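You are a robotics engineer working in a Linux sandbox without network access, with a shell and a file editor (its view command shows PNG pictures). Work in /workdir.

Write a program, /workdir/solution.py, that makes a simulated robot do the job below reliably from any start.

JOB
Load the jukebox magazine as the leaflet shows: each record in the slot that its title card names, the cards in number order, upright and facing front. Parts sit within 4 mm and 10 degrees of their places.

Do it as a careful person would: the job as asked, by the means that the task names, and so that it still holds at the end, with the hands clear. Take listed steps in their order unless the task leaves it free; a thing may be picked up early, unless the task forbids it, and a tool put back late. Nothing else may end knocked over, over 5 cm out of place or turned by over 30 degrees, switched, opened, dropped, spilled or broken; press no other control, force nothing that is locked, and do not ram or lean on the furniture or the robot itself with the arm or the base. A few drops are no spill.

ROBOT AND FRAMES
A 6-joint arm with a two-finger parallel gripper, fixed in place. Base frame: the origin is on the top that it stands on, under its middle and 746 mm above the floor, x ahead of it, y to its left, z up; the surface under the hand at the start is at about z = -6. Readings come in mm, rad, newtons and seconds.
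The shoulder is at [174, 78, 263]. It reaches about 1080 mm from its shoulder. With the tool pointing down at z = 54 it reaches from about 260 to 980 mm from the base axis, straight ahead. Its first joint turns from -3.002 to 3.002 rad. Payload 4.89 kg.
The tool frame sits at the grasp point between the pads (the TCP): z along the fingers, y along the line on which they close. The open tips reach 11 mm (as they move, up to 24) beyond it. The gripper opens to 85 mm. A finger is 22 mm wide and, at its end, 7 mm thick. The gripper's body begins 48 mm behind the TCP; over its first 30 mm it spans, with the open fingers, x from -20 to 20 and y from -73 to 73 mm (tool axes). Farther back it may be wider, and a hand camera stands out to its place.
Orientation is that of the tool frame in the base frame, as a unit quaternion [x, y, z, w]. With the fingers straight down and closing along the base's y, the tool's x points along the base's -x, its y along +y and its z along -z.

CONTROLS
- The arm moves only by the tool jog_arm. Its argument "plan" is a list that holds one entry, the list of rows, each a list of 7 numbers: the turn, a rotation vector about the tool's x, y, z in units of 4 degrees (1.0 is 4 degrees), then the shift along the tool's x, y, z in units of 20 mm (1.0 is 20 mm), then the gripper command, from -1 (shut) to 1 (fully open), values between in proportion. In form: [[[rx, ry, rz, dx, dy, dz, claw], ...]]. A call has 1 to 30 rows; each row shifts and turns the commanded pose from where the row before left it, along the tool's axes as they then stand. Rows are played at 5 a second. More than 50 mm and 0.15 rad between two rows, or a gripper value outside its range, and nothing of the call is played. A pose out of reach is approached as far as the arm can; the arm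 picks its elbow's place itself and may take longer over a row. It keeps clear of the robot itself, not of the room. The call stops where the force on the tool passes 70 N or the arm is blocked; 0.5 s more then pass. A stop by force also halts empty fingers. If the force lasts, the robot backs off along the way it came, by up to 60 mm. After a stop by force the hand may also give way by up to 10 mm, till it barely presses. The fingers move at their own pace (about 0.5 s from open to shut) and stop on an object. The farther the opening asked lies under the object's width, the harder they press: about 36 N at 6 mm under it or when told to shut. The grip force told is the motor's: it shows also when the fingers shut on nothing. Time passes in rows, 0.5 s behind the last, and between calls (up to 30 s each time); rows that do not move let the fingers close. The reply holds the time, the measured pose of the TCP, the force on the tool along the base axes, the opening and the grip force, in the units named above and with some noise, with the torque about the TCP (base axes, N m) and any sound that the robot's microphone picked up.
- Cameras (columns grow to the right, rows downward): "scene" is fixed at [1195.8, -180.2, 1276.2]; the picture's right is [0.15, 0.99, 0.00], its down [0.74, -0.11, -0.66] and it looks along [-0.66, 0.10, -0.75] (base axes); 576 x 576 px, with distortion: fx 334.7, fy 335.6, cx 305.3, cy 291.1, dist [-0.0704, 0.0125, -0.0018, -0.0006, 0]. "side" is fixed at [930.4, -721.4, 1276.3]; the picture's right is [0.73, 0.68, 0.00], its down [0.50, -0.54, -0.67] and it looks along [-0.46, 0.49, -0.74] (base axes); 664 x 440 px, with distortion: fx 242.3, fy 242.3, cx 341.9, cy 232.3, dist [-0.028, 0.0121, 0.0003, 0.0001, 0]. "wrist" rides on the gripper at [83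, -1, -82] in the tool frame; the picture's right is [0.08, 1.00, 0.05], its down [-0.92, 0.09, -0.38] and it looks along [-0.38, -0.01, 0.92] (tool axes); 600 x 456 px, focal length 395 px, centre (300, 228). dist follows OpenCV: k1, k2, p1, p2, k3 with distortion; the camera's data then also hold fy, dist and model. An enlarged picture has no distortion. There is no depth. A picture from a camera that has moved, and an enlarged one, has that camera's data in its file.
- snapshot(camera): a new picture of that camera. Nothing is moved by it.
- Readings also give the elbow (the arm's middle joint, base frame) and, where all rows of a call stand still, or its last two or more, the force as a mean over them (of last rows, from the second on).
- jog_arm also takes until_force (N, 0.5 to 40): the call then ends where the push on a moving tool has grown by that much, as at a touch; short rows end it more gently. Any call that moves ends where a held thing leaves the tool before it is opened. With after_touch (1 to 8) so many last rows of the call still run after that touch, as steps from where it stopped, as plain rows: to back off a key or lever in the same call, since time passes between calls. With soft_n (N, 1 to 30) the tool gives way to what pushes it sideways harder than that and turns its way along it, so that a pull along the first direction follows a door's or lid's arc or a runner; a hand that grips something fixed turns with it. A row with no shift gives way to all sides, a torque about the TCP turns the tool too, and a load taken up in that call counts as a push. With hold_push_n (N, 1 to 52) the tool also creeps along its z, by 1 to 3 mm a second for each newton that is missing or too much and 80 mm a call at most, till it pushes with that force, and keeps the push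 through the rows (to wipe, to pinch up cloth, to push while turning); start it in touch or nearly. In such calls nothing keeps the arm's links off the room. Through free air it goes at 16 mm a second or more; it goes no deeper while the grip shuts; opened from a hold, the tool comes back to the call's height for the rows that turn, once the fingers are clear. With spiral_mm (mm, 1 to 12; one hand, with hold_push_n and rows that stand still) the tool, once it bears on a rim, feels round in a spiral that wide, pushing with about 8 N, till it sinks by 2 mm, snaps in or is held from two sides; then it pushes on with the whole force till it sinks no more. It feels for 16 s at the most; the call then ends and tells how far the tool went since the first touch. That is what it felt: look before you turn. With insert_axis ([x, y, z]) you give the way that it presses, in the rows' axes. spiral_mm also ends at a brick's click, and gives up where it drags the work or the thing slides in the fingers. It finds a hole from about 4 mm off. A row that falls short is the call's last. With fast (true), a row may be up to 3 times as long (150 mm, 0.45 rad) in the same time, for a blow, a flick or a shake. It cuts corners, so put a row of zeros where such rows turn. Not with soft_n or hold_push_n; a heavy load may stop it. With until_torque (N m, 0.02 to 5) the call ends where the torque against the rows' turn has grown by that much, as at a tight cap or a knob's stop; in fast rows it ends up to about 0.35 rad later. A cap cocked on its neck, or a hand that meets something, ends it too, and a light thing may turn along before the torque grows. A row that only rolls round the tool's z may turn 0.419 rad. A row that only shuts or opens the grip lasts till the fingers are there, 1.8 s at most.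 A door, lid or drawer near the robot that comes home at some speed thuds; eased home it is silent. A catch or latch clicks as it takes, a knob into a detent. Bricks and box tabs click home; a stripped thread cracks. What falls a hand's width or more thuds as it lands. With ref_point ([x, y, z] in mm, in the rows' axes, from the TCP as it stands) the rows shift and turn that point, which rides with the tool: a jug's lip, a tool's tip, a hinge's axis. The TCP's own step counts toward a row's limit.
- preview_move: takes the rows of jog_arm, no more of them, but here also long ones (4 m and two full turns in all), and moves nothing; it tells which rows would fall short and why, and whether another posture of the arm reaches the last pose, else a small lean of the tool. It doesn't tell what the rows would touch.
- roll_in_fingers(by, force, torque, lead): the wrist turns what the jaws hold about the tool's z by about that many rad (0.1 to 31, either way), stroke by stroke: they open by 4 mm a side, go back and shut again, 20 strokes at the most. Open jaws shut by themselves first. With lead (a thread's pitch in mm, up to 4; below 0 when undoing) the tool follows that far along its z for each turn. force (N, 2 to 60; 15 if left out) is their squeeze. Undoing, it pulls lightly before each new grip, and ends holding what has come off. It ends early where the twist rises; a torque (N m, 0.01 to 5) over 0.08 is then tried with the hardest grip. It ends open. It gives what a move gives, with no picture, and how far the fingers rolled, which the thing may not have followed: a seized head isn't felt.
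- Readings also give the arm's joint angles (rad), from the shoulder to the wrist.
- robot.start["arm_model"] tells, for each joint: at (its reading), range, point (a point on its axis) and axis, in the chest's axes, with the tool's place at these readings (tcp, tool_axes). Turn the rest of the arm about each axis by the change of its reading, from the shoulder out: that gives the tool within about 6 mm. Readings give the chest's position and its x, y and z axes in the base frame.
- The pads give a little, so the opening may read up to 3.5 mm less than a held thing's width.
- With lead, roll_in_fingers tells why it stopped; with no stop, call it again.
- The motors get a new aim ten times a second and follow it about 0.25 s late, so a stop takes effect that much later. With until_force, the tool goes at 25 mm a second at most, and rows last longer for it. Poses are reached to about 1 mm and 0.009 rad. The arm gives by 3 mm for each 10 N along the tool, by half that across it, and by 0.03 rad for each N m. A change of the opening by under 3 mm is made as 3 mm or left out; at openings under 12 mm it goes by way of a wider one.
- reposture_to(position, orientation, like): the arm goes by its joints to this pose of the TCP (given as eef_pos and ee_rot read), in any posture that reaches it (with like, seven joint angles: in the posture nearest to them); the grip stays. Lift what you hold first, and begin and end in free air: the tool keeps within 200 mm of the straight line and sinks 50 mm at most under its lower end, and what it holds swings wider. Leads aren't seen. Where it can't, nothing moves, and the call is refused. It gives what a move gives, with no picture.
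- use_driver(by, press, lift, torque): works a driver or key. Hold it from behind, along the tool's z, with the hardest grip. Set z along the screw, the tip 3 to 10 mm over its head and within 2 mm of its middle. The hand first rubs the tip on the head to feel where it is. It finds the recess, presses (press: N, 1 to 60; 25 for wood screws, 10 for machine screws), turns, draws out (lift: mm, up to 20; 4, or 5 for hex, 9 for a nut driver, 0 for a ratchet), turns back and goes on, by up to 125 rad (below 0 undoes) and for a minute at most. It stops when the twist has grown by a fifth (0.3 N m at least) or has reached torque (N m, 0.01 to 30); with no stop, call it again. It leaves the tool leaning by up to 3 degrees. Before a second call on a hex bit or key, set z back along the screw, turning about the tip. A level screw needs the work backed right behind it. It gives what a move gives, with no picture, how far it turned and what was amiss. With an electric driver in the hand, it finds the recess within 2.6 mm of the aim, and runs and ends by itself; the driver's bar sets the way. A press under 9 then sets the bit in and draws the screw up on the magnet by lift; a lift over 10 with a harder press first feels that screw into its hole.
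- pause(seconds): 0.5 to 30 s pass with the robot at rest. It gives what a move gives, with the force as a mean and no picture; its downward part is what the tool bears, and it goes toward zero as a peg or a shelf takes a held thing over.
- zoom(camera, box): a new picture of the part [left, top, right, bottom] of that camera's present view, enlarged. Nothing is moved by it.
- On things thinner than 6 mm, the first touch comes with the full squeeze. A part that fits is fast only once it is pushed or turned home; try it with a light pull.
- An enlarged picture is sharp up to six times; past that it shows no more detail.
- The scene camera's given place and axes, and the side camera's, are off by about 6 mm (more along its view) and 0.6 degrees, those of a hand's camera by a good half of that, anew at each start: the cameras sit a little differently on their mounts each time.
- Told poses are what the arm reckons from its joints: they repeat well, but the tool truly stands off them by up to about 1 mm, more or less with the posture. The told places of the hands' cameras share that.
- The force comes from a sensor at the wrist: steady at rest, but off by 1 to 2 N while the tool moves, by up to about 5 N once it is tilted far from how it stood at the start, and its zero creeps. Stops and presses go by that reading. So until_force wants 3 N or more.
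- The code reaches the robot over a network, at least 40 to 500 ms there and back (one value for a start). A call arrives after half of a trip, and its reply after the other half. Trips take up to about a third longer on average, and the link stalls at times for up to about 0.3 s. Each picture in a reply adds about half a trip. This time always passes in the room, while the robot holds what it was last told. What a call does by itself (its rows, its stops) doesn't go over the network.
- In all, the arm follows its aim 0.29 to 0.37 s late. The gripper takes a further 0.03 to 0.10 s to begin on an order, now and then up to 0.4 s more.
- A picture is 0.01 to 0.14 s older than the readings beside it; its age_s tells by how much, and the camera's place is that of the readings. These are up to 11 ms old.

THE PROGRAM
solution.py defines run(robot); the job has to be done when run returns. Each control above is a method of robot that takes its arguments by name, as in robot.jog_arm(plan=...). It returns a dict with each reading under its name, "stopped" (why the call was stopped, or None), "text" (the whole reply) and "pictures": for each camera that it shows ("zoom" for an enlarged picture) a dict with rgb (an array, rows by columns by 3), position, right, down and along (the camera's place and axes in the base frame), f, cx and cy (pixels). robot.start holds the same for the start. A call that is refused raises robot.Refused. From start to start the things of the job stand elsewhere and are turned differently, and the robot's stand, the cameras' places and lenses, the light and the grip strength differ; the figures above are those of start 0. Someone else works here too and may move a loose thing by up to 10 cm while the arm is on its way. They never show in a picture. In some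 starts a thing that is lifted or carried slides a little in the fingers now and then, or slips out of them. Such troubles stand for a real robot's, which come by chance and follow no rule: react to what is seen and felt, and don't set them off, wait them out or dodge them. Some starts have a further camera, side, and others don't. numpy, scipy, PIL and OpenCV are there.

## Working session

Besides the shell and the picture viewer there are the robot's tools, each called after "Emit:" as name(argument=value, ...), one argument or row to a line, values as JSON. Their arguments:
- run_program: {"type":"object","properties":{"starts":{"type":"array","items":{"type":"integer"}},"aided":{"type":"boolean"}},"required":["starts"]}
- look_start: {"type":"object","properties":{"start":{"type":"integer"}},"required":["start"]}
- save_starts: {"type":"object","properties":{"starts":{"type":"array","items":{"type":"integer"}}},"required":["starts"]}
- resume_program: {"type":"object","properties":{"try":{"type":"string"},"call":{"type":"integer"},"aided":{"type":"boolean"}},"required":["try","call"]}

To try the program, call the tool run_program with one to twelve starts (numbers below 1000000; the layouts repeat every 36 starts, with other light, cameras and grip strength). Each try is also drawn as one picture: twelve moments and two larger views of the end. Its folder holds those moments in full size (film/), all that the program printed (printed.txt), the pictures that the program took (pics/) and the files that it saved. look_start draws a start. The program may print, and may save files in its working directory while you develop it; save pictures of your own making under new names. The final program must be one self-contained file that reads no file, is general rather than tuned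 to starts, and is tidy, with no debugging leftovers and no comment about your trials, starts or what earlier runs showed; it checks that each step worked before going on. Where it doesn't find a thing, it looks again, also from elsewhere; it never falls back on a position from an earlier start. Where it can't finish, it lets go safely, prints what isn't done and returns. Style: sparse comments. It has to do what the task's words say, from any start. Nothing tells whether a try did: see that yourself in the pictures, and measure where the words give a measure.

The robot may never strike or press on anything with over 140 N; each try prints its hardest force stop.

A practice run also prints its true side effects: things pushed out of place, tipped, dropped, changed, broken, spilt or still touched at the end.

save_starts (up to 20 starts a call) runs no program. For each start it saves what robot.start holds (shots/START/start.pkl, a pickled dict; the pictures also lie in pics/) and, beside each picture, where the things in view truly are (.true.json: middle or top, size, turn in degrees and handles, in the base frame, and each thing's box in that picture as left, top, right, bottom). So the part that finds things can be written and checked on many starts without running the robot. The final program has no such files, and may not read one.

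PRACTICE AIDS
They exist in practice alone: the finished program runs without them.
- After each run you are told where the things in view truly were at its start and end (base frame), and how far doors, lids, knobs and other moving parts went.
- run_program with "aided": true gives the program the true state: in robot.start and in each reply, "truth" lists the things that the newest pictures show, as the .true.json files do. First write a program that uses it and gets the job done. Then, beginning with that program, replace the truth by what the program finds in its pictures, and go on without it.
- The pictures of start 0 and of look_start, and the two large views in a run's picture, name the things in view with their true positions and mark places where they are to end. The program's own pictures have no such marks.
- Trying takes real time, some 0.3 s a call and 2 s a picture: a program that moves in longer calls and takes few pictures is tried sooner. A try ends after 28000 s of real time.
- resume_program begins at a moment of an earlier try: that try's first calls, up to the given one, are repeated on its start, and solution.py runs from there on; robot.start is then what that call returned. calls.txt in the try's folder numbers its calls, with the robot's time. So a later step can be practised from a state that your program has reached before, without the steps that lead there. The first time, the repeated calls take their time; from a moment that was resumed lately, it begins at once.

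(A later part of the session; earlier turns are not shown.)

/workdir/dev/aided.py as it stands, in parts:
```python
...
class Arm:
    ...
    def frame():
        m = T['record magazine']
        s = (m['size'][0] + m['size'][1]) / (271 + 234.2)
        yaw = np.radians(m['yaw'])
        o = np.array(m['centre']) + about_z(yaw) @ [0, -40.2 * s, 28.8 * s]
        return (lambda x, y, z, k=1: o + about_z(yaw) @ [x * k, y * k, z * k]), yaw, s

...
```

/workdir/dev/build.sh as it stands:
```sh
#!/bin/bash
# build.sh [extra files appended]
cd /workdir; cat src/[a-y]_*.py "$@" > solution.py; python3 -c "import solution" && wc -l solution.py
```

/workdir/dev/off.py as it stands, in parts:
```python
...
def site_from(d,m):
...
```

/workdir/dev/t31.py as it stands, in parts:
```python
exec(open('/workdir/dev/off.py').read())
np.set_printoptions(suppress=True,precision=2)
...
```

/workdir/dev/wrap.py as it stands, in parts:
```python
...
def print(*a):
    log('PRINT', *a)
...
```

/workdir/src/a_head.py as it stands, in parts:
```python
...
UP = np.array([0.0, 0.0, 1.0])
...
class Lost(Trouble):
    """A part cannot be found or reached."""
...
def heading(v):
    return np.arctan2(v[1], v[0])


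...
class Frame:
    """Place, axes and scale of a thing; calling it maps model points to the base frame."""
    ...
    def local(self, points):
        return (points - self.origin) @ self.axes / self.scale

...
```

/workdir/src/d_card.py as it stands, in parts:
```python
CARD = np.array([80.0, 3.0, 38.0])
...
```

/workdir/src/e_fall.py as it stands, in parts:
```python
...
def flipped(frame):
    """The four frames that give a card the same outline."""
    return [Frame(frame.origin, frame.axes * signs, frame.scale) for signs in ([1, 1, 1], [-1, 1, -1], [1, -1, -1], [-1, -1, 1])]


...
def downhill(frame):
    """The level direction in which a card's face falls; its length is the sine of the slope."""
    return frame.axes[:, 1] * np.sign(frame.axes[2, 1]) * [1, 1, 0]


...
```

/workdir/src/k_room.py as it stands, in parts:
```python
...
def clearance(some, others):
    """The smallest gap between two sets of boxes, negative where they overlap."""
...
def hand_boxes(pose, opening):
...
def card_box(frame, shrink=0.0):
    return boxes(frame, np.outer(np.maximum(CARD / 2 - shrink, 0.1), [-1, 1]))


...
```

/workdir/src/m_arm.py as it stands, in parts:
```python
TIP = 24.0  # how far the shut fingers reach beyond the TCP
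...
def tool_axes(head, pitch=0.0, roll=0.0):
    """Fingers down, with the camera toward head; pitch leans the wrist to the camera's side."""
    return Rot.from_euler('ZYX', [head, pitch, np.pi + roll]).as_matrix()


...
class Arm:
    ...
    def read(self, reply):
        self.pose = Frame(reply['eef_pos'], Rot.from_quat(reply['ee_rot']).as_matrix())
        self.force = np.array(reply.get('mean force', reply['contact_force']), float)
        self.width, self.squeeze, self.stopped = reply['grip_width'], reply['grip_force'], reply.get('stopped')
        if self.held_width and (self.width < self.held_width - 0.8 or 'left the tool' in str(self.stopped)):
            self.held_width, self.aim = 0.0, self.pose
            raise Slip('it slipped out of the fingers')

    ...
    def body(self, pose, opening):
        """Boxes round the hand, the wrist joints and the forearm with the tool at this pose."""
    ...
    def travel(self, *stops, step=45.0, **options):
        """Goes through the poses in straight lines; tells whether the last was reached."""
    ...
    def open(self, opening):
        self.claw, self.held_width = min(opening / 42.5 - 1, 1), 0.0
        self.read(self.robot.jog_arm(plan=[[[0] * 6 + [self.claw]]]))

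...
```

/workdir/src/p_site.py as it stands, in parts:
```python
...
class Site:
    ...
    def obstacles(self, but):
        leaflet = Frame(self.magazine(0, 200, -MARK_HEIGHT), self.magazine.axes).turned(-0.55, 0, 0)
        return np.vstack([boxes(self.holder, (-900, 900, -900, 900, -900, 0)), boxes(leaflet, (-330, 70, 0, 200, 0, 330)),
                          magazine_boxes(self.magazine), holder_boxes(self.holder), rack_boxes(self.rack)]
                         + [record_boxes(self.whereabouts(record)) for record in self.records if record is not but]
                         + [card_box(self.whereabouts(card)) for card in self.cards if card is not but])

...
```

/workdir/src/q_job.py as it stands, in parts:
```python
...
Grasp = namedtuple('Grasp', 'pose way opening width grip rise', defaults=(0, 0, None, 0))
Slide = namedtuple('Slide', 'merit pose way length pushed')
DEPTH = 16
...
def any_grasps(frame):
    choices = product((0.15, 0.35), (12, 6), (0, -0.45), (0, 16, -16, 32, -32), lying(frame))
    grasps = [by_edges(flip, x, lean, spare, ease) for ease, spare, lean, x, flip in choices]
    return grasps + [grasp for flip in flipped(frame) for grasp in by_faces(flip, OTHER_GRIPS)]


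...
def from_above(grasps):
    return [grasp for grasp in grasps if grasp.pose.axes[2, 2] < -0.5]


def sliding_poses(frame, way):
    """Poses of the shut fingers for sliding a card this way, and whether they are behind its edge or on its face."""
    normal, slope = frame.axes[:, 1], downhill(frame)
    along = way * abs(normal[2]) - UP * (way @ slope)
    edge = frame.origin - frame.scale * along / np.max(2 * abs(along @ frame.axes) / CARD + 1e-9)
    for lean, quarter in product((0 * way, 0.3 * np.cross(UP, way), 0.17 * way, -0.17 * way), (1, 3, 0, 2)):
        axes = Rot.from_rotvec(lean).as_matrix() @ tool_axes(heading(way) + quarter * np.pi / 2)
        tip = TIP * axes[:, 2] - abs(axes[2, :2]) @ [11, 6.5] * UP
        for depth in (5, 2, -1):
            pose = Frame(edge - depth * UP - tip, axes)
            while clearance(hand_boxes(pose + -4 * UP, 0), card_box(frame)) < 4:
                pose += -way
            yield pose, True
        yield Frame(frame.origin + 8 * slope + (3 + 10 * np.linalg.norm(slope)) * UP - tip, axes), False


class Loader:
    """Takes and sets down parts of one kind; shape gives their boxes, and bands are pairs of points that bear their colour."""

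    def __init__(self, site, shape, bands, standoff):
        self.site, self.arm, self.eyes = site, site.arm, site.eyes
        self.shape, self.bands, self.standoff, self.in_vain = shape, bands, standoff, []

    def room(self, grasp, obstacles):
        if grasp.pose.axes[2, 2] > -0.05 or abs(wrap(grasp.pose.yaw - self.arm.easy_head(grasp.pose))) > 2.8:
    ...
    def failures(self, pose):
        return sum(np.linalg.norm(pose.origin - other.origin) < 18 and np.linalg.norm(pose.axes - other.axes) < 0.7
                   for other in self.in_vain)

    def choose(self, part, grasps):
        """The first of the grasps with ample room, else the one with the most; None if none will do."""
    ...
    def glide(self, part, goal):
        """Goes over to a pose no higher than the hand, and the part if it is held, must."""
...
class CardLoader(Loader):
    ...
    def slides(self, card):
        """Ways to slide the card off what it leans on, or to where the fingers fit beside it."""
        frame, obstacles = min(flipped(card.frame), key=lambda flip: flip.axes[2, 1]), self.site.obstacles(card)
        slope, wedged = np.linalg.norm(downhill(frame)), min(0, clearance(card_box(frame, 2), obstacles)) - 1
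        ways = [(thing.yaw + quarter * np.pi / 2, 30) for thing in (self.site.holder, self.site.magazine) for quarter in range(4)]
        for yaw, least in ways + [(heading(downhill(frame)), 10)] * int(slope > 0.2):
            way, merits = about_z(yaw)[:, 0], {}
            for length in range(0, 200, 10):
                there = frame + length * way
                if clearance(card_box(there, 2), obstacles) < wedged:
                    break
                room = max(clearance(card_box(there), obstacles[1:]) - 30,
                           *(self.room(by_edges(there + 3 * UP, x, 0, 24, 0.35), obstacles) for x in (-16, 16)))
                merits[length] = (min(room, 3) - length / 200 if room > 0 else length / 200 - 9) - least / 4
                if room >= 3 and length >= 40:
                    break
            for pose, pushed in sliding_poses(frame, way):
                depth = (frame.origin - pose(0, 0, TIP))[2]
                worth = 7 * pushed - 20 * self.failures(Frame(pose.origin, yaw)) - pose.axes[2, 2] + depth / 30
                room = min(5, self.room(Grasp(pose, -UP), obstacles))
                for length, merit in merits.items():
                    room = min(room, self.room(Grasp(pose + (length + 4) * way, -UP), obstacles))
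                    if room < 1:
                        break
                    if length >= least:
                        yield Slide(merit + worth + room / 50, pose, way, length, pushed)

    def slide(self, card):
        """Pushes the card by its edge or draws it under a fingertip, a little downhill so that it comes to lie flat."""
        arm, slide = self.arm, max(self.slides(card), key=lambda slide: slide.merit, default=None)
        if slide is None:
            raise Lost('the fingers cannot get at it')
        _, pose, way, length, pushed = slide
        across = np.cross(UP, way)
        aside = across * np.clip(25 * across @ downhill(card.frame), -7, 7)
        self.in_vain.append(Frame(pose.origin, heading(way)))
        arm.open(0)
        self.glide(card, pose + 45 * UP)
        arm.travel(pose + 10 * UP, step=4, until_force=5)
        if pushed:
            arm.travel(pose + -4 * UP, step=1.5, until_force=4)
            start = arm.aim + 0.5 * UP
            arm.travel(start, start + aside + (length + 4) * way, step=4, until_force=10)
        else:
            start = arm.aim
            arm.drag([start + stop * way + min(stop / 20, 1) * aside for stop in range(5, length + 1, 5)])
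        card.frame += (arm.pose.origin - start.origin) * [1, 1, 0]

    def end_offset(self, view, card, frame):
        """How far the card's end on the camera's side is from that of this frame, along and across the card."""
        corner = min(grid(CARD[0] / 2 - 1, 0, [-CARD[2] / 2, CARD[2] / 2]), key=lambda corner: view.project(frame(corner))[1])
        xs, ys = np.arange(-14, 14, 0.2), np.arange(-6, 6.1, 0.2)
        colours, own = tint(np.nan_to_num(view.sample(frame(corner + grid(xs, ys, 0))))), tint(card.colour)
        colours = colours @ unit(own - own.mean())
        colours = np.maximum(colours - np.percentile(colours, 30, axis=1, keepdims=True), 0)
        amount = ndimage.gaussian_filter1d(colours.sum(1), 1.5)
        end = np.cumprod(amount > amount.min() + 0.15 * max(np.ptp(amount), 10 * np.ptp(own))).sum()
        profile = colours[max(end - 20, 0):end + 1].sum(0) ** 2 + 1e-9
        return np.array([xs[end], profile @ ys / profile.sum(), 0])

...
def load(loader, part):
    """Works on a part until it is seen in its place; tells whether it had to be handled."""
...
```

```bash
cd /workdir && cat dev/mkR.py; tail -7 runs/057_start3012/calls.txt
```

```text
"""mkR.py RUN TIME: writes dev/expR.py that restores the state at the last picture before TIME"""
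import sys, json, re
run, t = sys.argv[1], float(sys.argv[2])
meta = json.load(open(f'/workdir/runs/{run}/meta.json'))
calls = [l.split() for l in open(f'/workdir/runs/{run}/calls.txt') if 'zoom' in l]
calls = calls[-len(meta):]
i = max(k for k, c in enumerate(calls) if float(c[1]) <= t)
m = meta[i]; m.pop('truth')
numbers = {a: int(b) for a, b in re.findall(r'found (\w+ \w+) (\d+)', open(f'/workdir/runs/{run}/log.txt').read())}
open('/workdir/dev/expR.py', 'w').write(f'''
RM, RN = {m!r}, {numbers!r}
def _restore(s):
    s.table = RM['table']; s.eyes.mount = np.array(RM['mount'])
    s.magazine = Frame(RM['mag'][:3], *RM['mag'][3:]); s.holder = Frame(RM['holder'][:3], *RM['holder'][3:]); before = True
    for name, (c, o, a, ho, ha) in RM['parts'].items():
        p = Part(name, Frame(ho, np.array(ha), s.holder.scale), np.array(c)); p.frame = Frame(o, np.array(a), s.holder.scale); p.number = RN[name]
        if name == RM['part']: before = False; p.known = False
        p.done = before
        if 'record' in name: p.place = Frame(MARKS[p.number - 1] + [0, 85.8, RECORD_HEIGHT], -np.pi / 2); s.records.append(p)
        else: p.place = Frame(POCKETS[len(s.cards)], 0.0); s.cards.append(p)
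        log('found', name, p.number)
    s.rack = Frame(np.mean([r.home.origin for r in s.records], 0), s.holder.axes, s.holder.scale).at_height(s.table)
Site.find_magazine = _restore
Site.survey_cards = Site.survey_records = lambda s: None
TRIES = 10
_spy = Spy.__init__
def _spyinit(self, robot):
    _spy(self, robot); self.start = dict(robot.pause(seconds=0.5)); self.start['pictures'] = robot.snapshot(camera='wrist')['pictures']
    self.start['arm_model'] = dict(point=[[60.0, 0.0, 0.0]])
Spy.__init__ = _spyinit
_load = load
def load(loader, part):
    if part.name != RM['part']: return False
    _load(loader, part)
    raise Trouble('experiment ends')
''')
print('call', calls[i][0], m['part'], m['tag'])
684 1269.5 s jog_arm
685 1270.8 s pause
686 1271.0 s zoom
687 1272.2 s jog_arm
688 1275.0 s jog_arm
689 1279.8 s jog_arm
690 1280.8 s jog_arm
```

```bash
cd /workdir && python3 dev/mkR.py 057_start3012 1272 && dev/build.sh dev/wrap.py dev/expR.py
```

```text
call 686 purple card load/load/locate_card/see_magazine
1752 solution.py
```

Emit:
resume_program(
  try="057_start3012",
  call=686,
  aided=true,
)

```text
start 3012: the program ran to its end; ended at 1951 s after 331 calls; force stops 0; side effects: none; picture: runs/061_start3012/film.png
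truly, at the start (base frame, mm): red record middle [685.0, -194.0, 98.0], turned 141.0 degrees; red title card middle [305.0, 120.0, 23.0], turned 141.0 degrees; yellow record middle [784.0, -119.0, 98.0], turned 141.0 degrees; yellow title card middle [293.0, 271.0, 23.0], turned 141.0 degrees; green record middle [620.0, -243.0, 98.0], turned 141.0 degrees; green title card middle [340.0, 163.0, 23.0], turned 141.0 degrees; blue record middle [719.0, -168.0, 98.0], turned 141.0 degrees; blue title card middle [225.0, 186.0, 23.0], turned 141.0 degrees; orange record middle [653.0, -218.0, 98.0], turned 141.0 degrees; orange title card middle [259.0, 228.0, 23.0], turned 141.0 degrees; purple record middle [751.0, -144.0, 98.0], turned 141.0 degrees; purple title card middle [374.0, 206.0, 23.0], turned 141.0 degrees; record magazine middle [498.0, -13.0, 28.0], turned 135.0 degrees
truly, at the end (base frame, mm): red record middle [538.0, -130.0, 98.0], turned 46.0 degrees; red title card middle [600.0, -34.0, 49.0], turned 136.0 degrees; yellow record middle [501.0, -95.0, 97.0], turned 46.0 degrees; yellow title card middle [537.0, 27.0, 49.0], turned 136.0 degrees; green record middle [482.0, -76.0, 97.0], turned 46.0 degrees; green title card middle [474.0, 88.0, 49.0], turned 136.0 degrees; blue record middle [450.0, -45.0, 97.0], turned 46.0 degrees; blue title card middle [629.0, -3.0, 25.0], turned 136.0 degrees; orange record middle [417.0, -13.0, 97.0], turned 46.0 degrees; orange title card middle [566.0, 58.0, 25.0], turned 136.0 degrees; purple record middle [381.0, 22.0, 97.0], turned 46.0 degrees; purple title card middle [501.0, 117.0, 25.0], turned 136.0 degrees; record magazine middle [490.0, -21.0, 28.0], turned 136.0 degrees
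```

```bash
cd /workdir && dev/build.sh; dev/ls.sh runs/061_*; grep -v "found\|refit\|FINAL\|chose None" runs/061_start3012/log.txt | cut -c1-150 | head -90
```

```text
1613 solution.py
== 061_start3012 1950.5 s ok max 3.7mm 11deg
   purC: @(-224,-61,18|0,8,6 e1) SLIDE !MOVED record magazine [498.0, -13.0, 28.0] [497.0, -15.0, 28.0] !MOVED record magazine [497.0, -16.0, 28.0] [496.0, -18.0, 28.0] @(-306,-47,18|0,8,6 e1) SLIDE !MOVED record magazine [495.0, -20.0, 28.0] [493.0, -20.0, 28.0] !MOVED record magazine [492.0, -20.0, 28.0] [490.0, -21.0, 28.0] @(-166,-54,18|-0,8,6 e1) LAY @P(0,-184,2|0,-10,-0 e0) "it is no longer where it was" @P(-3,-250,2|0,-10,-0 e1) STAND @P(-193,-76,50|-10,2,0 e0) REGRIP "experiment ends"
1271.0 LOAD purple card
1287.4   inspect [-224.2  -61. ] 0.98
1298.4 LOCATED purple card   H [-224.2  -60.8   17.9] up [0.  8.1 5.8] err [-0.3  0.4  0.7] at [ 71.5 -49.6 -42.3] home[-172.5   -5.8   -9.7] tilt 57 
1302.8   SLIDE
1318.5    d  [-224.6  -60.8   38.8] [1.3, -0.7, 0.0] 
1321.6    d  [-224.4  -60.6   25.6] [1.2, -0.7, 0.4] stopped in row 12: the force on the tool changed by as much as was ask
1324.0    d  [-228.9  -58.4   25.3] [1.1, 0.2, -1.1] 
1325.4    d  [-228.8  -58.1   24.5] [0.4, -0.1, 0.3] stopped in row 3: the force on the tool changed by as much as was aske
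1327.8    d  [-232.4  -57.8   24.2] [3.2, 9.3, -0.1] 
1329.1    d  [-232.8  -57.8   24.3] [4.2, 4.8, -0.6] stopped in row 2: the force on the tool changed by as much as was aske
1331.7 MOVED record magazine [498.0, -13.0, 28.0] [497.0, -15.0, 28.0]
1331.7    d  [-237.9  -55.1   24.5] [4.8, 12.9, 0.0] 
1333.1    d  [-238.1  -55.    24.5] [1.7, 0.6, 0.0] stopped in row 3: the force on the tool changed by as much as was aske
1335.7    d  [-241.7  -54.7   24.2] [4.2, 12.2, -0.8] 
1337.1    d  [-241.7  -54.7   24.2] [1.3, 0.7, -1.1] stopped in row 3: the force on the tool changed by as much as was aske
1339.9    d  [-246.   -54.2   24.2] [3.0, 13.1, -0.7] 
1341.2    d  [-246.7  -54.1   24.3] [1.6, 0.6, -0.2] stopped in row 3: the force on the tool changed by as much as was aske
1344.1    d  [-252.4  -53.5   24.4] [3.8, 10.5, -0.6] 
1345.5    d  [-252.7  -53.5   24.3] [1.6, -0.3, 0.1] stopped in row 3: the force on the tool changed by as much as was aske
1348.2    d  [-257.   -53.    24.3] [3.9, 12.1, 0.2] 
1349.5    d  [-257.2  -53.    24.3] [1.3, 0.5, 0.5] stopped in row 3: the force on the tool changed by as much as was aske
1352.1    d  [-261.3  -52.7   24.3] [3.5, 13.2, 0.0] 
1353.4    d  [-261.5  -52.7   24.3] [1.8, 0.5, -0.2] stopped in row 3: the force on the tool changed by as much as was aske
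1356.3    d  [-266.7  -52.    24.3] [3.3, 11.4, -0.6] 
1357.7    d  [-266.7  -52.    24.3] [1.3, 0.0, -0.4] stopped in row 3: the force on the tool changed by as much as was aske
1360.5    d  [-272.1  -51.6   24.4] [5.2, 10.0, -0.3] 
1361.9    d  [-272.4  -51.6   24.4] [1.3, -0.1, -0.1] stopped in row 3: the force on the tool changed by as much as was aske
1364.5    d  [-276.2  -51.    24.2] [1.7, 8.9, -0.1] 
1365.9    d  [-276.2  -51.    24.3] [0.6, 0.5, 0.0] stopped in row 3: the force on the tool changed by as much as was aske
1368.7    d  [-281.5  -50.6   24.3] [3.5, 11.5, 0.0] 
1370.1    d  [-281.8  -50.6   24.3] [1.5, -0.1, 0.2] stopped in row 3: the force on the tool changed by as much as was aske
1372.7    d  [-286.   -49.7   24.3] [2.9, 11.9, -0.6] 
1374.0    d  [-286.3  -49.6   24.3] [0.7, 0.5, -0.3] stopped in row 3: the force on the tool changed by as much as was aske
1376.9    d  [-291.9  -49.3   24.2] [3.4, 10.0, 0.6] 
1378.3    d  [-292.6  -49.3   24.3] [3.1, 4.0, 0.3] stopped in row 3: the force on the tool changed by as much as was aske
1380.9 MOVED record magazine [497.0, -16.0, 28.0] [496.0, -18.0, 28.0]
1380.9    d  [-297.3  -47.2   24.5] [5.2, 13.0, 0.1] 
1382.3    d  [-297.6  -47.1   24.4] [1.7, 0.7, 0.2] stopped in row 3: the force on the tool changed by as much as was aske
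1384.7    d  [-301.8  -46.6   24.4] [2.2, 4.7, 0.0] 
1386.0    d  [-302.1  -46.7   24.3] [1.5, 3.2, 0.7] stopped in row 3: the force on the tool changed by as much as was aske
1388.7    d  [-307.7  -46.    24.3] [4.3, 9.7, 0.0] 
1390.0    d  [-307.8  -45.8   24.3] [3.3, 5.1, -0.1] stopped in row 3: the force on the tool changed by as much as was aske
1392.5    d  [-313.3  -45.    24.6] [4.3, 10.9, -0.8] 
1393.9    d  [-313.4  -45.1   24.4] [3.9, 5.1, -1.1] stopped in row 3: the force on the tool changed by as much as was aske
1396.3    d  [-317.3  -44.2   24.7] [4.4, 10.9, -0.3] 
1397.8    d  [-317.5  -44.1   24.6] [1.7, 1.1, 0.0] stopped in row 4: the force on the tool changed by as much as was aske
1400.3    d  [-323.6  -43.9   24.6] [0.4, 0.3, 0.5] 
1401.6    d  [-323.6  -43.9   24.6] [0.7, 0.2, -0.1] stopped in row 3: the force on the tool changed by as much as was aske
1404.0    d  [-327.1  -42.8   24.6] [1.4, 2.4, 0.2] 
1405.3    d  [-327.2  -42.9   24.6] [1.3, 0.2, 0.5] stopped in row 2: the force on the tool changed by as much as was aske
1407.7    d  [-333.4  -42.2   24.6] [2.0, 4.0, 0.4] 
1409.0    d  [-333.5  -42.3   24.5] [0.8, 0.1, 0.7] stopped in row 3: the force on the tool changed by as much as was aske
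1411.5    d  [-337.2  -41.9   24.4] [1.5, 3.5, 0.7] 
1412.9    d  [-337.3  -41.9   24.4] [1.5, 0.1, 0.1] stopped in row 3: the force on the tool changed by as much as was aske
1415.3    d  [-343.2  -41.3   24.5] [1.1, 1.0, -0.1] 
1416.7    d  [-343.4  -41.3   24.5] [1.6, -0.3, -0.3] stopped in row 3: the force on the tool changed by as much as was aske
1419.1    d  [-347.9  -40.7   24.3] [1.3, 2.2, -0.6] 
1420.4    d  [-348.1  -40.8   24.2] [0.7, 0.5, -0.3] stopped in row 3: the force on the tool changed by as much as was aske
1422.9    d  [-353.4  -40.2   24.2] [2.1, 2.4, -0.2] 
1424.6    d  [-353.1  -40.2   21.6] [0.8, -0.1, -0.1] stopped in row 5: the force on the tool changed by as much as was aske
1427.2    d  [-358.   -39.6   21.4] [1.3, 0.6, -0.9] 
1429.7    d  [-357.6  -39.7   12.3] [1.7, -0.3, -0.8] stopped in row 9: the force on the tool changed by as much as was aske
1432.1    d  [-363.4  -39.    11.8] [3.9, 2.0, -1.7] 
1433.9    d  [-363.2  -39.     8.9] [1.4, 0.5, -0.6] stopped in row 5: the force on the tool changed by as much as was aske
1436.3    d  [-368.1  -38.3    9.6] [1.0, -0.4, -0.7] 
1437.8    d  [-368.3  -38.4    7.6] [0.7, -0.7, 0.4] stopped in row 4: the force on the tool changed by as much as was aske
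1440.2    d  [-372.7  -38.     7.6] [1.2, 0.4, 0.5] 
1441.6    d  [-372.7  -38.1    7.6] [1.3, 0.2, 0.3] stopped in row 3: the force on the tool changed by as much as was aske
1444.1    d  [-378.2  -38.5    7.5] [1.3, -0.7, 0.0] 
1445.5    d  [-378.1  -38.4    7.5] [1.2, -0.2, 0.9] stopped in row 3: the force on the tool changed by as much as was aske
1447.9    d  [-382.7  -37.     7.5] [0.7, 0.7, 0.1] 
1449.3    d  [-382.7  -37.     7.5] [1.1, 0.2, 0.0] stopped in row 3: the force on the tool changed by as much as was aske
1451.7    d  [-387.9  -37.1    7.7] [1.2, 0.6, 0.0] 
1453.0    d  [-387.7  -37.     7.7] [0.9, 0.3, 0.3] stopped in row 3: the force on the tool changed by as much as was aske
1455.4    d  [-393.2  -36.4    7.5] [1.5, 0.7, 0.3] 
1456.7    d  [-393.1  -36.4    7.5] [1.1, 0.3, 0.2] stopped in row 3: the force on the tool changed by as much as was aske
1459.1    d  [-397.8  -36.2    7.5] [0.9, 0.6, 0.5] 
1460.5    d  [-397.6  -36.3    7.5] [0.7, 0.4, 0.2] stopped in row 3: the force on the tool changed by as much as was aske
1462.9    d  [-403.6  -35.1    7.6] [1.4, -0.1, 0.1] 
1464.3    d  [-402.9  -35.     7.5] [0.9, -0.2, 0.1] stopped in row 3: the force on the tool changed by as much as was aske
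1466.7    d  [-408.1  -35.3    7.7] [1.3, -0.1, -0.4] 
1468.1    d  [-408.   -35.3    7.7] [1.1, 0.4, -0.1] stopped in row 3: the force on the tool changed by as much as was aske
1470.5    d  [-412.4  -34.2    7.6] [1.0, 0.2, 0.1] 
1489.2   inspect [-412.4  -34.8] 0.15
1513.5   inspect [-304.   -47.9] 0.96
1525.2 LOCATED purple card   H [-305.6  -47.2   18. ] up [0.1 7.7 6.3] err [-0.1  0.3  0.8] at [ -5.6 -50.5 -42.3] home[-253.7    7.7   -9.6] tilt 57 
1529.5   SLIDE
1544.9    d  [-305.8  -46.7   39.1] [1.6, -0.1, 0.5] 
1548.2    d  [-305.2  -46.4   24.9] [1.1, 0.1, 1.0] stopped in row 13: the force on the tool changed by as much as was ask
1550.7    d  [-301.3  -45.8   24.5] [3.2, 1.5, -0.5] 
```

```bash
cd /workdir && grep FINAL runs/061_start3012/log.txt | cut -c1-110 | tail -6; python3 - <<'E'
p='src/q_job.py'; s=open(p).read()
old="""        aside = across * np.clip(25 * across @ downhill(card.frame), -7, 7)
"""
new="""        aside = across * np.clip(25 * across @ downhill(card.frame), -7, 7)
        aside *= self.room(Grasp(pose + aside, -UP), self.site.obstacles(card)) > 0
"""
assert s.count(old)==1; s=s.replace(old,new)
old="""        yield Frame(frame.origin + 8 * slope + (3 + 10 * np.linalg.norm(slope)) * UP - tip, axes), False
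"""
new="""        for down in (8, 3):
            yield Frame(frame.origin + down * slope + (3 + 10 * np.linalg.norm(slope)) * UP - tip, axes), False
"""
assert s.count(old)==1; s=s.replace(old,new)
open(p,'w').write(s)
E
dev/build.sh dev/wrap.py dev/expR.py
```

```text
1950.5 FINAL red card True true [ 0.  -1.2  0.3] tilt 0 yaw 0
1950.5 FINAL yellow card True true [-0.2 -1.   0.3] tilt 0 yaw 0
1950.5 FINAL green card True true [-0.5 -0.8  0.3] tilt 0 yaw 0
1950.5 FINAL blue card True true [ 0.8 -3.6  0.2] tilt 11 yaw 0
1950.5 FINAL orange card True true [ 0.6 -3.5  0.2] tilt 11 yaw 0
1950.5 FINAL purple card True true [ 0.3 -0.5  0.2] tilt 1 yaw 0
1754 solution.py
```

Emit:
resume_program(
  try="057_start3012",
  call=686,
  aided=true,
)

```text
start 3012: the program ran to its end; ended at 1976 s after 331 calls; force stops 2, the hardest at 192 N; side effects: jm card4 on the floor; picture: runs/062_start3012/film.png
truly, at the start (base frame, mm): red record middle [685.0, -194.0, 98.0], turned 141.0 degrees; red title card middle [305.0, 120.0, 23.0], turned 141.0 degrees; yellow record middle [784.0, -119.0, 98.0], turned 141.0 degrees; yellow title card middle [293.0, 271.0, 23.0], turned 141.0 degrees; green record middle [620.0, -243.0, 98.0], turned 141.0 degrees; green title card middle [340.0, 163.0, 23.0], turned 141.0 degrees; blue record middle [719.0, -168.0, 98.0], turned 141.0 degrees; blue title card middle [225.0, 186.0, 23.0], turned 141.0 degrees; orange record middle [653.0, -218.0, 98.0], turned 141.0 degrees; orange title card middle [259.0, 228.0, 23.0], turned 141.0 degrees; purple record middle [751.0, -144.0, 98.0], turned 141.0 degrees; purple title card middle [374.0, 206.0, 23.0], turned 141.0 degrees; record magazine middle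 [498.0, -13.0, 28.0], turned 135.0 degrees
truly, at the end (base frame, mm): red record middle [539.0, -124.0, 98.0], turned 47.0 degrees; red title card middle [604.0, -28.0, 49.0], turned 137.0 degrees; yellow record middle [505.0, -92.0, 98.0], turned 47.0 degrees; yellow title card middle [540.0, 33.0, 49.0], turned 137.0 degrees; green record middle [485.0, -74.0, 98.0], turned 47.0 degrees; green title card middle [473.0, 91.0, 49.0], turned 137.0 degrees; blue record middle [452.0, -43.0, 98.0], turned 47.0 degrees; blue title card middle [619.0, -13.0, 14.0], turned 137.0 degrees; orange record middle [417.0, -10.0, 98.0], turned 47.0 degrees; orange title card middle [1095.0, 483.0, -742.0], turned -98.0 degrees; purple record middle [383.0, 22.0, 98.0], turned 47.0 degrees; purple title card middle [500.0, 118.0, 26.0], turned 137.0 degrees; record magazine middle [492.0, -18.0, 28.0], turned 137.0 degrees
```

```bash
cd /workdir && dev/build.sh; dev/ls.sh runs/062_*; grep -v "found\|refit\|chose None\|stopped in row" runs/062_start3012/log.txt | grep -v "FINAL.*record" | cut -c1-130 | head -70
```

```text
1615 solution.py
== 062_start3012 1976.0 s ok max 1024.4mm 33deg
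   purC: @(-224,-61,18|0,8,6 e1) SLIDE !MOVED record magazine [498.0, -13.0, 28.0] [492.0, -18.0, 28.0] !STOP load/load/fetch/slide/drag/travel stopped in row 6: the force on the tool passed its  @(-229,-52,18|0,8,6 e1) SLIDE @(-222,-52,18|-0,8,6 e0) SLIDE !STOP load/load/fetch/slide/drag/travel stopped in row 6: the force on the tool passed its  @(-229,-51,18|0,8,6 e1) SLIDE @(-156,-56,18|2,8,-5 e1) LAY @(1,-188,2|0,10,0 e1) STAND @P(-193,-77,50|-10,-2,0 e1) REGRIP "slip" @(3,-213,2|0,10,0 e1) STAND @P(-193,-77,50|10,-2,-0 e0) REGRIP "experiment ends"
1271.0 LOAD purple card
1287.3   inspect [-224.2  -61. ] 0.98
1298.2 LOCATED purple card   H [-224.3  -60.7   17.9] up [0.  8.2 5.8] err [-0.3  0.3  0.7] at [ 71.5 -49.6 -42.3] home[-172.5   -
1302.4   SLIDE
1319.2    d  [-224.3  -60.7   38.5] [1.0, -0.1, -0.5] 
1324.8    d  [-229.5  -60.1   25.4] [-0.3, -0.1, 1.1] 
1328.6    d  [-234.   -58.9   25.1] [1.2, -0.5, 0.1] 
1331.9 MOVED record magazine [498.0, -13.0, 28.0] [492.0, -18.0, 28.0]
1348.6   inspect [-237.5  -60.6] 1.00
1359.5 LOCATED purple card   H [-229.1  -51.9   18.1] up [0. 8. 6.] err [0.9 1.4 0.9] at [ 62.5 -49.4 -42.3] home[-177.2    4.6   
1363.8   SLIDE
1379.7    d  [-228.7  -54.    39.4] [1.0, -0.2, 0.0] 
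1385.0    d  [-224.8  -54.3   27.4] [1.4, -1.8, 1.2] 
1406.0   inspect [-218.7  -52.3] 0.98
1416.7 LOCATED purple card   H [-222.4  -51.5   17.7] up [-0.   8.2  5.7] err [0.5 0.3 0.5] at [ 69.6 -49.6 -42.3] home[-170.2    
1421.0   SLIDE
1437.7    d  [-222.8  -53.6   38.9] [1.4, 0.2, 0.4] 
1442.8    d  [-227.   -53.3   26.8] [1.1, -0.1, 0.3] 
1462.9   inspect [-230.6  -52. ] 0.98
1473.9 LOCATED purple card   H [-229.4  -51.4   17.8] up [0.  8.1 5.9] err [0.7 0.9 0.6] at [ 62.5 -49.4 -42.3] home[-177.2    4.6
1478.2   SLIDE
1494.4    d  [-229.6  -53.4   38.6] [1.1, 0.3, 0.1] 
1499.8    d  [-224.4  -53.9   27. ] [1.3, -0.2, 0.4] 
1503.5    d  [-219.2  -54.3   27.1] [2.4, -1.4, 0.8] 
1507.3    d  [-214.5  -54.4   26.9] [1.6, -0.4, 0.3] 
1511.1    d  [-209.   -55.2   27. ] [1.1, -0.4, 0.5] 
1514.9    d  [-204.4  -55.9   26.9] [1.3, -0.6, 0.2] 
1518.7    d  [-199.8  -55.2   26.6] [1.3, 0.1, 0.1] 
1522.5    d  [-194.2  -56.2   26.5] [2.0, -0.1, 0.6] 
1526.2    d  [-189.7  -56.3   26.4] [1.4, -0.3, -0.1] 
1530.1    d  [-184.8  -56.5   26.5] [1.5, 0.3, 0.0] 
1533.9    d  [-179.2  -56.7   26.7] [2.1, -0.6, 0.4] 
1537.6    d  [-175.1  -56.9   26.5] [1.8, -0.1, 0.0] 
1541.4    d  [-169.5  -58.3   26.4] [1.7, -0.2, -0.5] 
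1545.1    d  [-164.4  -58.4   26.6] [2.1, -1.0, -0.3] 
1548.9    d  [-159.5  -57.5   26.5] [1.0, 0.0, 0.6] 
1552.7    d  [-154.5  -59.9   26.2] [1.3, -0.4, 1.1] 
1556.4    d  [-150.7  -59.1   25.3] [1.5, 0.1, -0.1] 
1560.6    d  [-145.3  -59.1   22.3] [0.9, -0.1, -0.3] 
1565.5    d  [-140.8  -60.7   14.7] [1.8, 0.2, 0.7] 
1584.2   inspect [-140.6  -58.4] 1.00
1594.4 LOCATED purple card   H [-156.4  -55.9   18.4] up [ 1.5  8.3 -5.4] err [0.2 0.5 1.1] at [135.4 -49.3 -42.3] home[-104.4   -
1598.7   chose (78, 224) [180.3 -33.9  15.2] 43 None
1616.4   took 36.8 36.8 [0.1, 21.8] 36.7 [2.4 1.  0.2] inhand [21.2  0.7 29. ] tilt 59
1616.4   LAY
1616.4   chose (36, 64) [ -4.  -25.7   9.5] 49 None
1653.0   inspect [   0.5 -189.7] 1.00
1663.6 LOCATED purple card   H [   1.2 -187.8    1.5] up [ 0. 10.  0.] err [0.  1.1 0.3] at [ 301.1 -169.5  -58.3] home[  52.9 -13
1668.1   chose (0, 2) [-0.1 -0.   0. ] 50 None
1680.8   took 37.9 37.9 [0.0, 19.1] 37.9 [2.  0.6 1.9] inhand [-27.9  -0.9  21.7] tilt 90
1680.8   STAND
1680.8   chose (3, 36) [ 86.1 -83.2  -0. ] 50 None
1717.9   inspect [-191.7  -65.4] 1.15
1729.2 LOCATED purple card printed  H [-192.7  -77.2   50.5] up [-9.8 -2.   0. ] err [-0.3 -0.   1.2] at [100.8 -73.8 -10.3] home[
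1733.6   chose (2, 48) [162.3  48.5 -17.5] 20 [-26.   -0.7  16. ]
1749.7   took 3.1 3.1 [87.8, 87.6] 3.0 [-1.   0.6  2. ] inhand [18.4 -0.2 44. ] tilt 90
1749.7   REGRIP
1767.7   held [-0.8 -0.6] true [-0.4  1.  -0.8] 0
1772.8   took 3.1 3.1 [88.5, 88.8] 3.0 [ 2.   0.1 -0.4] inhand [14.1 -0.8 25.2] tilt 0
1774.5 WIDTH 0.0 3.1 73.8
1774.5 PRINT purple card: it slipped out of the fingers
1796.1   inspect [ -10.5 -167.5] 0.80
1821.2   inspect [   3.7 -215.6] 1.00
1831.2 LOCATED purple card   H [   3.  -212.9    1.5] up [ 0. 10.  0.] err [-0.5  0.6  0.3] at [ 304.6 -195.   -58.3] home[  54.7 
1835.5   chose (0, 2) [ 2. -0. -0.] 50 None
1848.2   took 37.9 37.9 [0.0, 18.1] 37.9 [ 1.  -0.2  1.8] inhand [-26.9  -0.4  21.7] tilt 90
1848.2   STAND
1848.2   chose (3, 36) [ 88.3 -83.2  -2.3] 50 None
1885.0   inspect [-192.3  -64.3] 1.15
1896.1 LOCATED purple card printed  H [-193.3  -77.2   49.7] up [ 9.8 -2.1 -0. ] err [ 0.3 -0.4  0.4] at [100.8 -73.8 -10.3] home[
```

```bash
cd /workdir && export OMP_NUM_THREADS=1 && cp dev/src_048/m_arm.py src/m_arm.py && python3 - <<'E'
p='src/q_job.py'; s=open(p).read()
def between(a,b,new):
    global s
    i=s.index(a); k=s.index(b,i); s=s[:i]+new+s[k:]
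s=s.replace("Slide = namedtuple('Slide', 'merit pose way length pushed')","Slide = namedtuple('Slide', 'merit pose way length')")
between("def sliding_poses","class Loader:",'''def pushing_poses(frame, way):
    """Poses of the shut fingers behind a card's edge, for pushing it this way without pinning it down."""
    normal, slope = frame.axes[:, 1], downhill(frame)
    along = way * abs(normal[2]) - UP * (way @ slope)
    edge = frame.origin - frame.scale * along / np.max(2 * abs(along @ frame.axes) / CARD + 1e-9)
    for lean, quarter in product((0 * way, 0.3 * np.cross(UP, way), 0.17 * way, -0.17 * way), (1, 3, 0, 2)):
        axes = Rot.from_rotvec(lean).as_matrix() @ tool_axes(heading(way) + quarter * np.pi / 2)
        tip = TIP * axes[:, 2] - abs(axes[2, :2]) @ [11, 6.5] * UP
        for offset in (-5 * UP, -2 * UP, UP, UP + 6 * slope):
            pose = Frame(edge + offset - tip, axes)
            while clearance(hand_boxes(pose + -4 * UP, 0), card_box(frame)) < 4:
                pose += -way
            yield pose


''')
between("            for pose, pushed in sliding_poses","    def end_offset",'''            for pose in pushing_poses(frame, way):
                depth = (frame.origin - pose(0, 0, TIP))[2]
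                worth = depth / 30 - 4 * pose.axes[2, 2] - 20 * self.failures(Frame(pose.origin, yaw))
                room = min(5, self.room(Grasp(pose, -UP), obstacles))
                for length, merit in merits.items():
                    room = min(room, self.room(Grasp(pose + (length + 4) * way, -UP), obstacles))
                    if room < 1:
                        break
                    if length >= least:
                        yield Slide(merit + worth + room / 50, pose, way, length)

    def slide(self, card):
        """Pushes the card by its edge, and a little downhill if there is room, so that it comes to lie flat."""
        arm, slide = self.arm, max(self.slides(card), key=lambda slide: slide.merit, default=None)
        if slide is None:
            raise Lost('the fingers cannot get at it')
        _, pose, way, length = slide
        across = np.cross(UP, way)
        aside = across * np.clip(25 * across @ downhill(card.frame), -7, 7)
        aside *= self.room(Grasp(pose + aside + length / 2 * way, -UP), self.site.obstacles(card)) > 0
        self.in_vain.append(Frame(pose.origin, heading(way)))
        arm.open(0)
        self.glide(card, pose + 45 * UP)
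        arm.travel(pose + 10 * UP, step=4, until_force=5)
        arm.travel(pose + -4 * UP, step=1.5, until_force=4)
        start = arm.aim + 0.5 * UP
        arm.travel(start, start + aside + (length + 4) * way, step=3, until_force=8)
        card.frame += (arm.pose.origin - start.origin) * [1, 1, 0]

''')
open(p,'w').write(s)
E
dev/build.sh; nproc; cat > dev/t32.py <<'E'
exec(open('/workdir/dev/off.py').read())
import multiprocessing as mp
np.set_printoptions(suppress=True,precision=0)
cases=[]
for d in sorted(glob.glob('/workdir/runs/0[2-6]*')):
    try: meta=json.load(open(d+'/meta.json')); L=[l[7:].strip() for l in open(d+'/log.txt')]
    except Exception: continue
    ms=[m for i,m in enumerate(meta) if m['tag'].endswith('locate_card/see_magazine') and 'parts' in m and not meta[i-1]['tag'].endswith('magazine')]
    L=[l for l in L if l.startswith('LOCATED') and 'card' in l or l in('SLIDE','DRAG')]
    loc=[i for i,l in enumerate(L) if l.startswith('LOCATED')]
    if len(loc)!=len(ms): continue
    cases+=[(d,m) for m,i in zip(ms,loc) if i+1<len(L) and L[i+1] in('SLIDE','DRAG')]
def work(k):
    d,m=cases[k]
    try: j=site_from(d,m)
    except Exception as e: return None
    c=[c for c in j.cards if c.name==m['part']][0]
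    for p in j.records+j.cards[:j.cards.index(c)]: p.done=True
    L=CardLoader(j); out=f"{d[14:]} {c.name[:3]} H{j.holder.local(c.frame.origin)} up{10*c.frame.axes[2]}"
    for n in range(5):
        if L.choose(c,from_above(any_grasps(c.frame))): return out+' OK'
        t=time.time(); s=max(L.slides(c),key=lambda s:s.merit,default=None)
        if s is None: return out+' NONE'
        L.in_vain.append(Frame(s.pose.origin,heading(s.way))); c.frame+=s.length*s.way; out+=f" {(s.length*s.way@j.holder.axes)[:2]}({time.time()-t:.0f}s)"
    return out+' LOOP'
print(len(cases))
with mp.Pool(4) as P:
    for r in P.imap(work,range(len(cases))):
        if r: print(r,flush=True)
E
timeout 560 python3 dev/t32.py
```

```text
1601 solution.py
1
40
023_start4 red H[-44.  33.  14.] up[ 0. 10.  3.] [170.  -0.](21s) OK
023_start4 red H[55. 31. 13.] up[-0.  9.  4.] [80. -8.](23s) OK
023_start4 red H[54. 31. 14.] up[  0. -10.  -2.] [130.  -0.](21s) OK
025_start4 red H[-44.  33.  12.] up[-0. 10.  3.] [170.  -0.](22s) OK
025_start4 red H[54. 32. 13.] up[-0. 10. -3.] [130.  -0.](22s) OK
025_start4 red H[53. 31. 14.] up[  0. -10.  -3.] [130.  -0.](21s) OK
025_start4 red H[50. 30.  9.] up[ 0. 10. -1.] [140.   0.](16s) OK
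026_start4 red H[-44.  34.  12.] up[-0. 10.  3.] [170.  -0.](21s) OK
026_start4 red H[-16.  33.  12.] up[-0.  9. -3.] [109. -11.](27s) OK
026_start4 red H[-17.  33.  13.] up[-0. 10.  3.] [190.   0.](26s) OK
026_start4 red H[49. 34. 13.] up[ 0. 10. -3.] [140.   0.](18s) OK
026_start4 red H[49. 34. 13.] up[ 0. 10. -3.] [140.   0.](19s) OK
026_start4 red H[54. 31. 13.] up[ 0.  9. -4.] [80. -8.](21s) OK
026_start4 red H[54. 32. 13.] up[ 0. 10. -2.] [80. -8.](20s) OK
027_start4 red H[-44.  33.  13.] up[ 0. 10.  3.] [170.  -0.](22s) OK
027_start4 red H[-12.  27.   8.] up[-0. 10. -0.] [190.   0.](19s) OK
029_start31 gre H[-79. -24.  12.] up[ -0. -10.   3.] NONE
029_start31 gre H[ 31. -28.   8.] up[ -0. -10.  -0.] [70. -0.](19s) OK
029_start33 ora H[57. 27.  9.] up[ -0. -10.  -0.] [140.  -0.](14s) OK
029_start35 blu H[61. 25. 15.] up[-0. -9. -4.] [130.  -0.](29s) OK
053_start19 pur H[-341. -100.    5.] up[  0. -10.   2.] [-120.   -0.](16s) OK
053_start3019 red H[-62. -36.  17.] up[ 0. -9. -5.] [170.  -0.](21s) OK
053_start3019 red H[-22. -28.   8.] up[ 0. 10.  0.] [130.   0.](18s) OK
053_start31 blu H[-192. -120.    1.] up[  0. -10.  -0.] NONE
057_start10 blu H[-71. -95.   5.] up[-0. 10.  2.] [190.   0.](27s) OK
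057_start10 blu H[ -71. -102.    5.] up[ 0. 10. -1.] [-50.  -0.](27s) [-190.  -14.](24s) [-90.  -0.](17s) OK
057_start10 blu H[-113.  -99.    5.] up[ 0. 10. -1.] [-190.  -14.](25s) [-100.   -0.](18s) OK
057_start10 blu H[-104. -102.    1.] up[ 0. 10. -0.] [-190.  -14.](21s) [-110.   -8.](17s) OK
057_start10 blu H[-281. -114.    1.] up[-0. 10.  0.] [-120.   -9.](17s) OK
057_start10 ora H[ 42. -23.  15.] up[ -1. -10.   2.] [60.  4.](35s) OK
057_start3012 pur H[-224.  -61.   18.] up[0. 8. 6.] [80. -8.](13s) OK
057_start3019 red H[-69. -34.  16.] up[-0.  9. -5.] [170.   0.](18s) OK
057_start3019 red H[-45. -27.   7.] up[-0. 10. -0.] [-100.    0.](13s) NONE
057_start3019 red H[-35. -26.   7.] up[-0. 10.  0.] [140.  -0.](16s) OK
061_start3012 pur H[-224.  -61.   18.] up[0. 8. 6.] [80. -8.](12s) OK
061_start3012 pur H[-306.  -47.   18.] up[0. 8. 6.] [169. -17.](14s) OK
062_start3012 pur H[-224.  -61.   18.] up[0. 8. 6.] [80. -8.](12s) OK
062_start3012 pur H[-229.  -52.   18.] up[0. 8. 6.] NONE
062_start3012 pur H[-222.  -52.   18.] up[-0.  8.  6.] [-190.   13.](12s) OK
062_start3012 pur H[-229.  -51.   18.] up[0. 8. 6.] [90. -6.](7s) OK
```

```bash
cd /workdir && export OMP_NUM_THREADS=1 && sed '/^def work/,$d' dev/t32.py > dev/t33.py && cat >> dev/t33.py <<'E'
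np.set_printoptions(suppress=True,precision=1)
for k in (16,23,32,37):
    d,m=cases[k]; j=site_from(d,m); c=[c for c in j.cards if c.name==m['part']][0]
    for p in j.records+j.cards[:j.cards.index(c)]: p.done=True
    L=CardLoader(j); ob=j.obstacles(c); H=j.holder; M=j.magazine
    f=min(flipped(c.frame), key=lambda flip: flip.axes[2, 1])
    print(d,H.local(f.origin),'M',M.local(f.origin),'x',f.axes[:,0]@M.axes,'clear',clearance(card_box(f,2),ob))
    T=H if k in (16,32) else M
    for w in ([1,0,0],[-1,0,0],[0,-1,0]):
        way=T.axes@w; P=list(pushing_poses(f,way)); R=[L.room(Grasp(p,-UP),ob) for p in P]; pose=P[int(np.argmax(R))]
        B=j.arm.body(pose,0); C=np.array([[clearance(b[None],o[None]) for o in ob] for b in B]); i,q=np.unravel_index(C.argmin(),C.shape)
        print('  ',w,'best %.1f'%max(R),'refused',R.count(-99),T.local(pose(0,0,TIP)),i,T.local(ob[q][0]),'card',[round(clearance(card_box(f+l*way,2),ob)) for l in (10,30,60,100)],'hand',[round(L.room(Grasp(pose+l*way,-UP),ob)) for l in (34,64,104,144,184)])
E
python3 dev/t33.py
```

```text
/workdir/runs/029_start31 [-78.5 -23.9  12. ] M [190.8   6.  -48. ] x [ 1.   0.1 -0. ] clear 0.7804373962594706
   [1, 0, 0] best -3.9 refused 0 [-135.   -25.5   15.9] 5 [-269.1   -9.7   27. ] card [1, 1, 1, 1] hand [2, 2, 2, 2, 2]
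   [-1, 0, 0] best 7.7 refused 0 [-20.2 -25.5  13.2] 0 [0. 0. 3.] card [1, -4, -9, -10] hand [8, 6, -11, -36, -27]
   [0, -1, 0] best 0.6 refused 0 [-78.5  13.6  20.3] 0 [-52.    3.2  13. ] card [-2, -8, 3, 7] hand [2, -7, 17, 19, 19]
/workdir/runs/053_start31 [-192.4 -120.5    1.5] M [  91.5 -105.8  -58.5] x [ 1.  -0.1  0. ] clear 1.3963673144389759
   [1, 0, 0] best 2.7 refused 0 [  33.  -105.8  -55.8] 5 [ 266.7   38.5 -510. ] card [1, 1, 1, 1] hand [-1, 1, 3, -6, 3]
   [-1, 0, 0] best 2.7 refused 0 [ 147.1 -105.8  -56.5] 0 [ 266.7   38.5 -510. ] card [1, 1, 1, 1] hand [-7, 3, -4, -2, -6]
   [0, -1, 0] best -7.1 refused 0 [ 91.5 -68.4 -57.3] 1 [  0. -69. -49.] card [1, 1, 1, 1] hand [0, 0, 0, 0, 0]
/workdir/runs/057_start3019 [-45.1 -26.9   6.5] M [224.9   4.8 -53.5] x [-1.  -0.1 -0. ] clear -1.2936863190314116
   [1, 0, 0] best 0.1 refused 0 [-104.4  -26.9    7.8] 5 [0. 0. 3.] card [-1, -1, -1, -1] hand [0, 0, 0, 0, 0]
   [-1, 0, 0] best 3.4 refused 0 [ 11.3 -26.9   9.1] 0 [0. 0. 3.] card [-1, -1, -1, -1] hand [3, 3, 2, -12, -28]
   [0, -1, 0] best -5.9 refused 0 [-45.1   9.4   7.3] 1 [-52.    3.3  13. ] card [-2, -2, -1, 5] hand [-2, -4, 4, 8, 8]
/workdir/runs/062_start3012 [-229.1  -51.9   18.1] M [ 65.  -41.7 -41.9] x [1. 0. 0.] clear -4.690221191329314
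   [1, 0, 0] best -1.2 refused 0 [  7.  -41.7 -46. ] 5 [  0. -29. -37.] card [-5, -5, -4, -4] hand [-1, -1, -1, 4, -1]
   [-1, 0, 0] best -1.2 refused 0 [123.1 -41.7 -38.1] 5 [  0. -29. -37.] card [-5, -5, -5, -5] hand [-1, -1, -1, -1, -1]
   [0, -1, 0] best -14.6 refused 0 [ 64.9  -8.8 -49. ] 5 [  0.  -5. -33.] card [-2, -7, 8, 8] hand [-4, -4, 8, 8, 8]
```

```bash
cd /workdir && export OMP_NUM_THREADS=1 && sed '/^def work/,$d' dev/t32.py > dev/t33.py && cat >> dev/t33.py <<'E'
np.set_printoptions(suppress=True,precision=1)
for k in (23,):
    d,m=cases[k]; j=site_from(d,m); c=[c for c in j.cards if c.name==m['part']][0]
    for p in j.records+j.cards[:j.cards.index(c)]: p.done=True
    L=CardLoader(j); ob=j.obstacles(c); H=j.holder; T=M=j.magazine
    f=min(flipped(c.frame), key=lambda flip: flip.axes[2, 1])
    way=T.axes[:,0]
    for pose in list(pushing_poses(f,way))[2::4]:
        B=j.arm.body(pose,0); C=np.array([[clearance(b[None],o[None]) for o in ob] for b in B]); i,q=np.unravel_index(C.argmin(),C.shape)
        print(pose.axes[:,0]@M.axes,pose.axes[:,2]@M.axes,T.local(pose(0,0,TIP)),i,T.local(ob[q][0]),'hand',[round(L.room(Grasp(pose+l*way,-UP),ob)) for l in (0,4,14,24,34,64,104,144,184)])
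    S=sorted(L.slides(c),key=lambda s:-s.merit); print(len(S))
E
python3 dev/t33.py
```

```text
[0. 1. 0.] [ 0. -0. -1.] [  33.  -105.8  -57.6] 14 [12.  85.8 41. ] hand [-16, -13, -12, -18, -18, -12, -17, -3, 3]
[-0. -1.  0.] [-0.  0. -1.] [  33.  -105.8  -57.6] 14 [12.  85.8 41. ] hand [-16, -13, -12, -18, -18, -12, -17, -3, 3]
[ 1. -0.  0.] [-0. -0. -1.] [  35.  -105.8  -57.6] 14 [12.  85.8 41. ] hand [-14, -12, -13, -18, -18, -12, -17, -2, 3]
[-1.  0.  0.] [ 0.  0. -1.] [  35.  -105.8  -57.6] 14 [12.  85.8 41. ] hand [-14, -12, -13, -18, -18, -12, -17, -2, 3]
[ 0.  1. -0.] [-0.3  0.  -1. ] [  31.1 -105.8  -55.7] 14 [108.   85.8  41. ] hand [-38, -39, -43, -48, -44, -30, -12, 3, 3]
[-0. -1.  0.] [-0.3  0.  -1. ] [  31.1 -105.8  -55.7] 14 [108.   85.8  41. ] hand [-38, -39, -43, -48, -44, -30, -12, 3, 3]
[ 1.  -0.  -0.3] [-0.3 -0.  -1. ] [  34.  -105.8  -54.4] 14 [108.   85.8  41. ] hand [-38, -38, -44, -46, -41, -28, -9, 3, 3]
[-1.   0.   0.3] [-0.3  0.  -1. ] [  34.  -105.8  -54.4] 14 [108.   85.8  41. ] hand [-38, -38, -44, -46, -41, -28, -9, 3, 3]
[0.  1.  0.2] [ 0.   0.2 -1. ] [  33.  -105.8  -55.8] 5 [ 266.7   38.5 -510. ] hand [3, 1, -4, -7, -1, 1, 3, -6, 3]
[-0.  -1.  -0.2] [-0.   0.2 -1. ] [  33.  -105.8  -55.8] 5 [ 266.7   38.5 -510. ] hand [3, 1, -4, -7, -1, 1, 3, -6, 3]
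[ 1.  0. -0.] [-0.   0.2 -1. ] [  35.  -105.8  -56.5] 14 [12.  85.8 41. ] hand [2, 0, -5, -6, 0, -1, 3, -6, 3]
[-1.  0.  0.] [-0.   0.2 -1. ] [  35.  -105.8  -56.5] 14 [12.  85.8 41. ] hand [2, 0, -5, -6, 0, -1, 3, -6, 3]
[ 0.   1.  -0.2] [ 0.  -0.2 -1. ] [  35.9 -105.8  -55.8] 14 [60.  85.8 41. ] hand [-28, -28, -27, -24, -28, -28, -17, -5, 3]
[-0.  -1.   0.2] [-0.  -0.2 -1. ] [  35.9 -105.8  -55.8] 14 [60.  85.8 41. ] hand [-28, -28, -27, -24, -28, -28, -17, -5, 3]
[1. 0. 0.] [ 0.  -0.2 -1. ] [  35.9 -105.8  -56.5] 14 [60.  85.8 41. ] hand [-29, -29, -27, -24, -29, -28, -18, -6, 3]
[-1.  0. -0.] [ 0.  -0.2 -1. ] [  35.9 -105.8  -56.5] 14 [60.  85.8 41. ] hand [-29, -29, -27, -24, -29, -28, -18, -6, 3]
0
```

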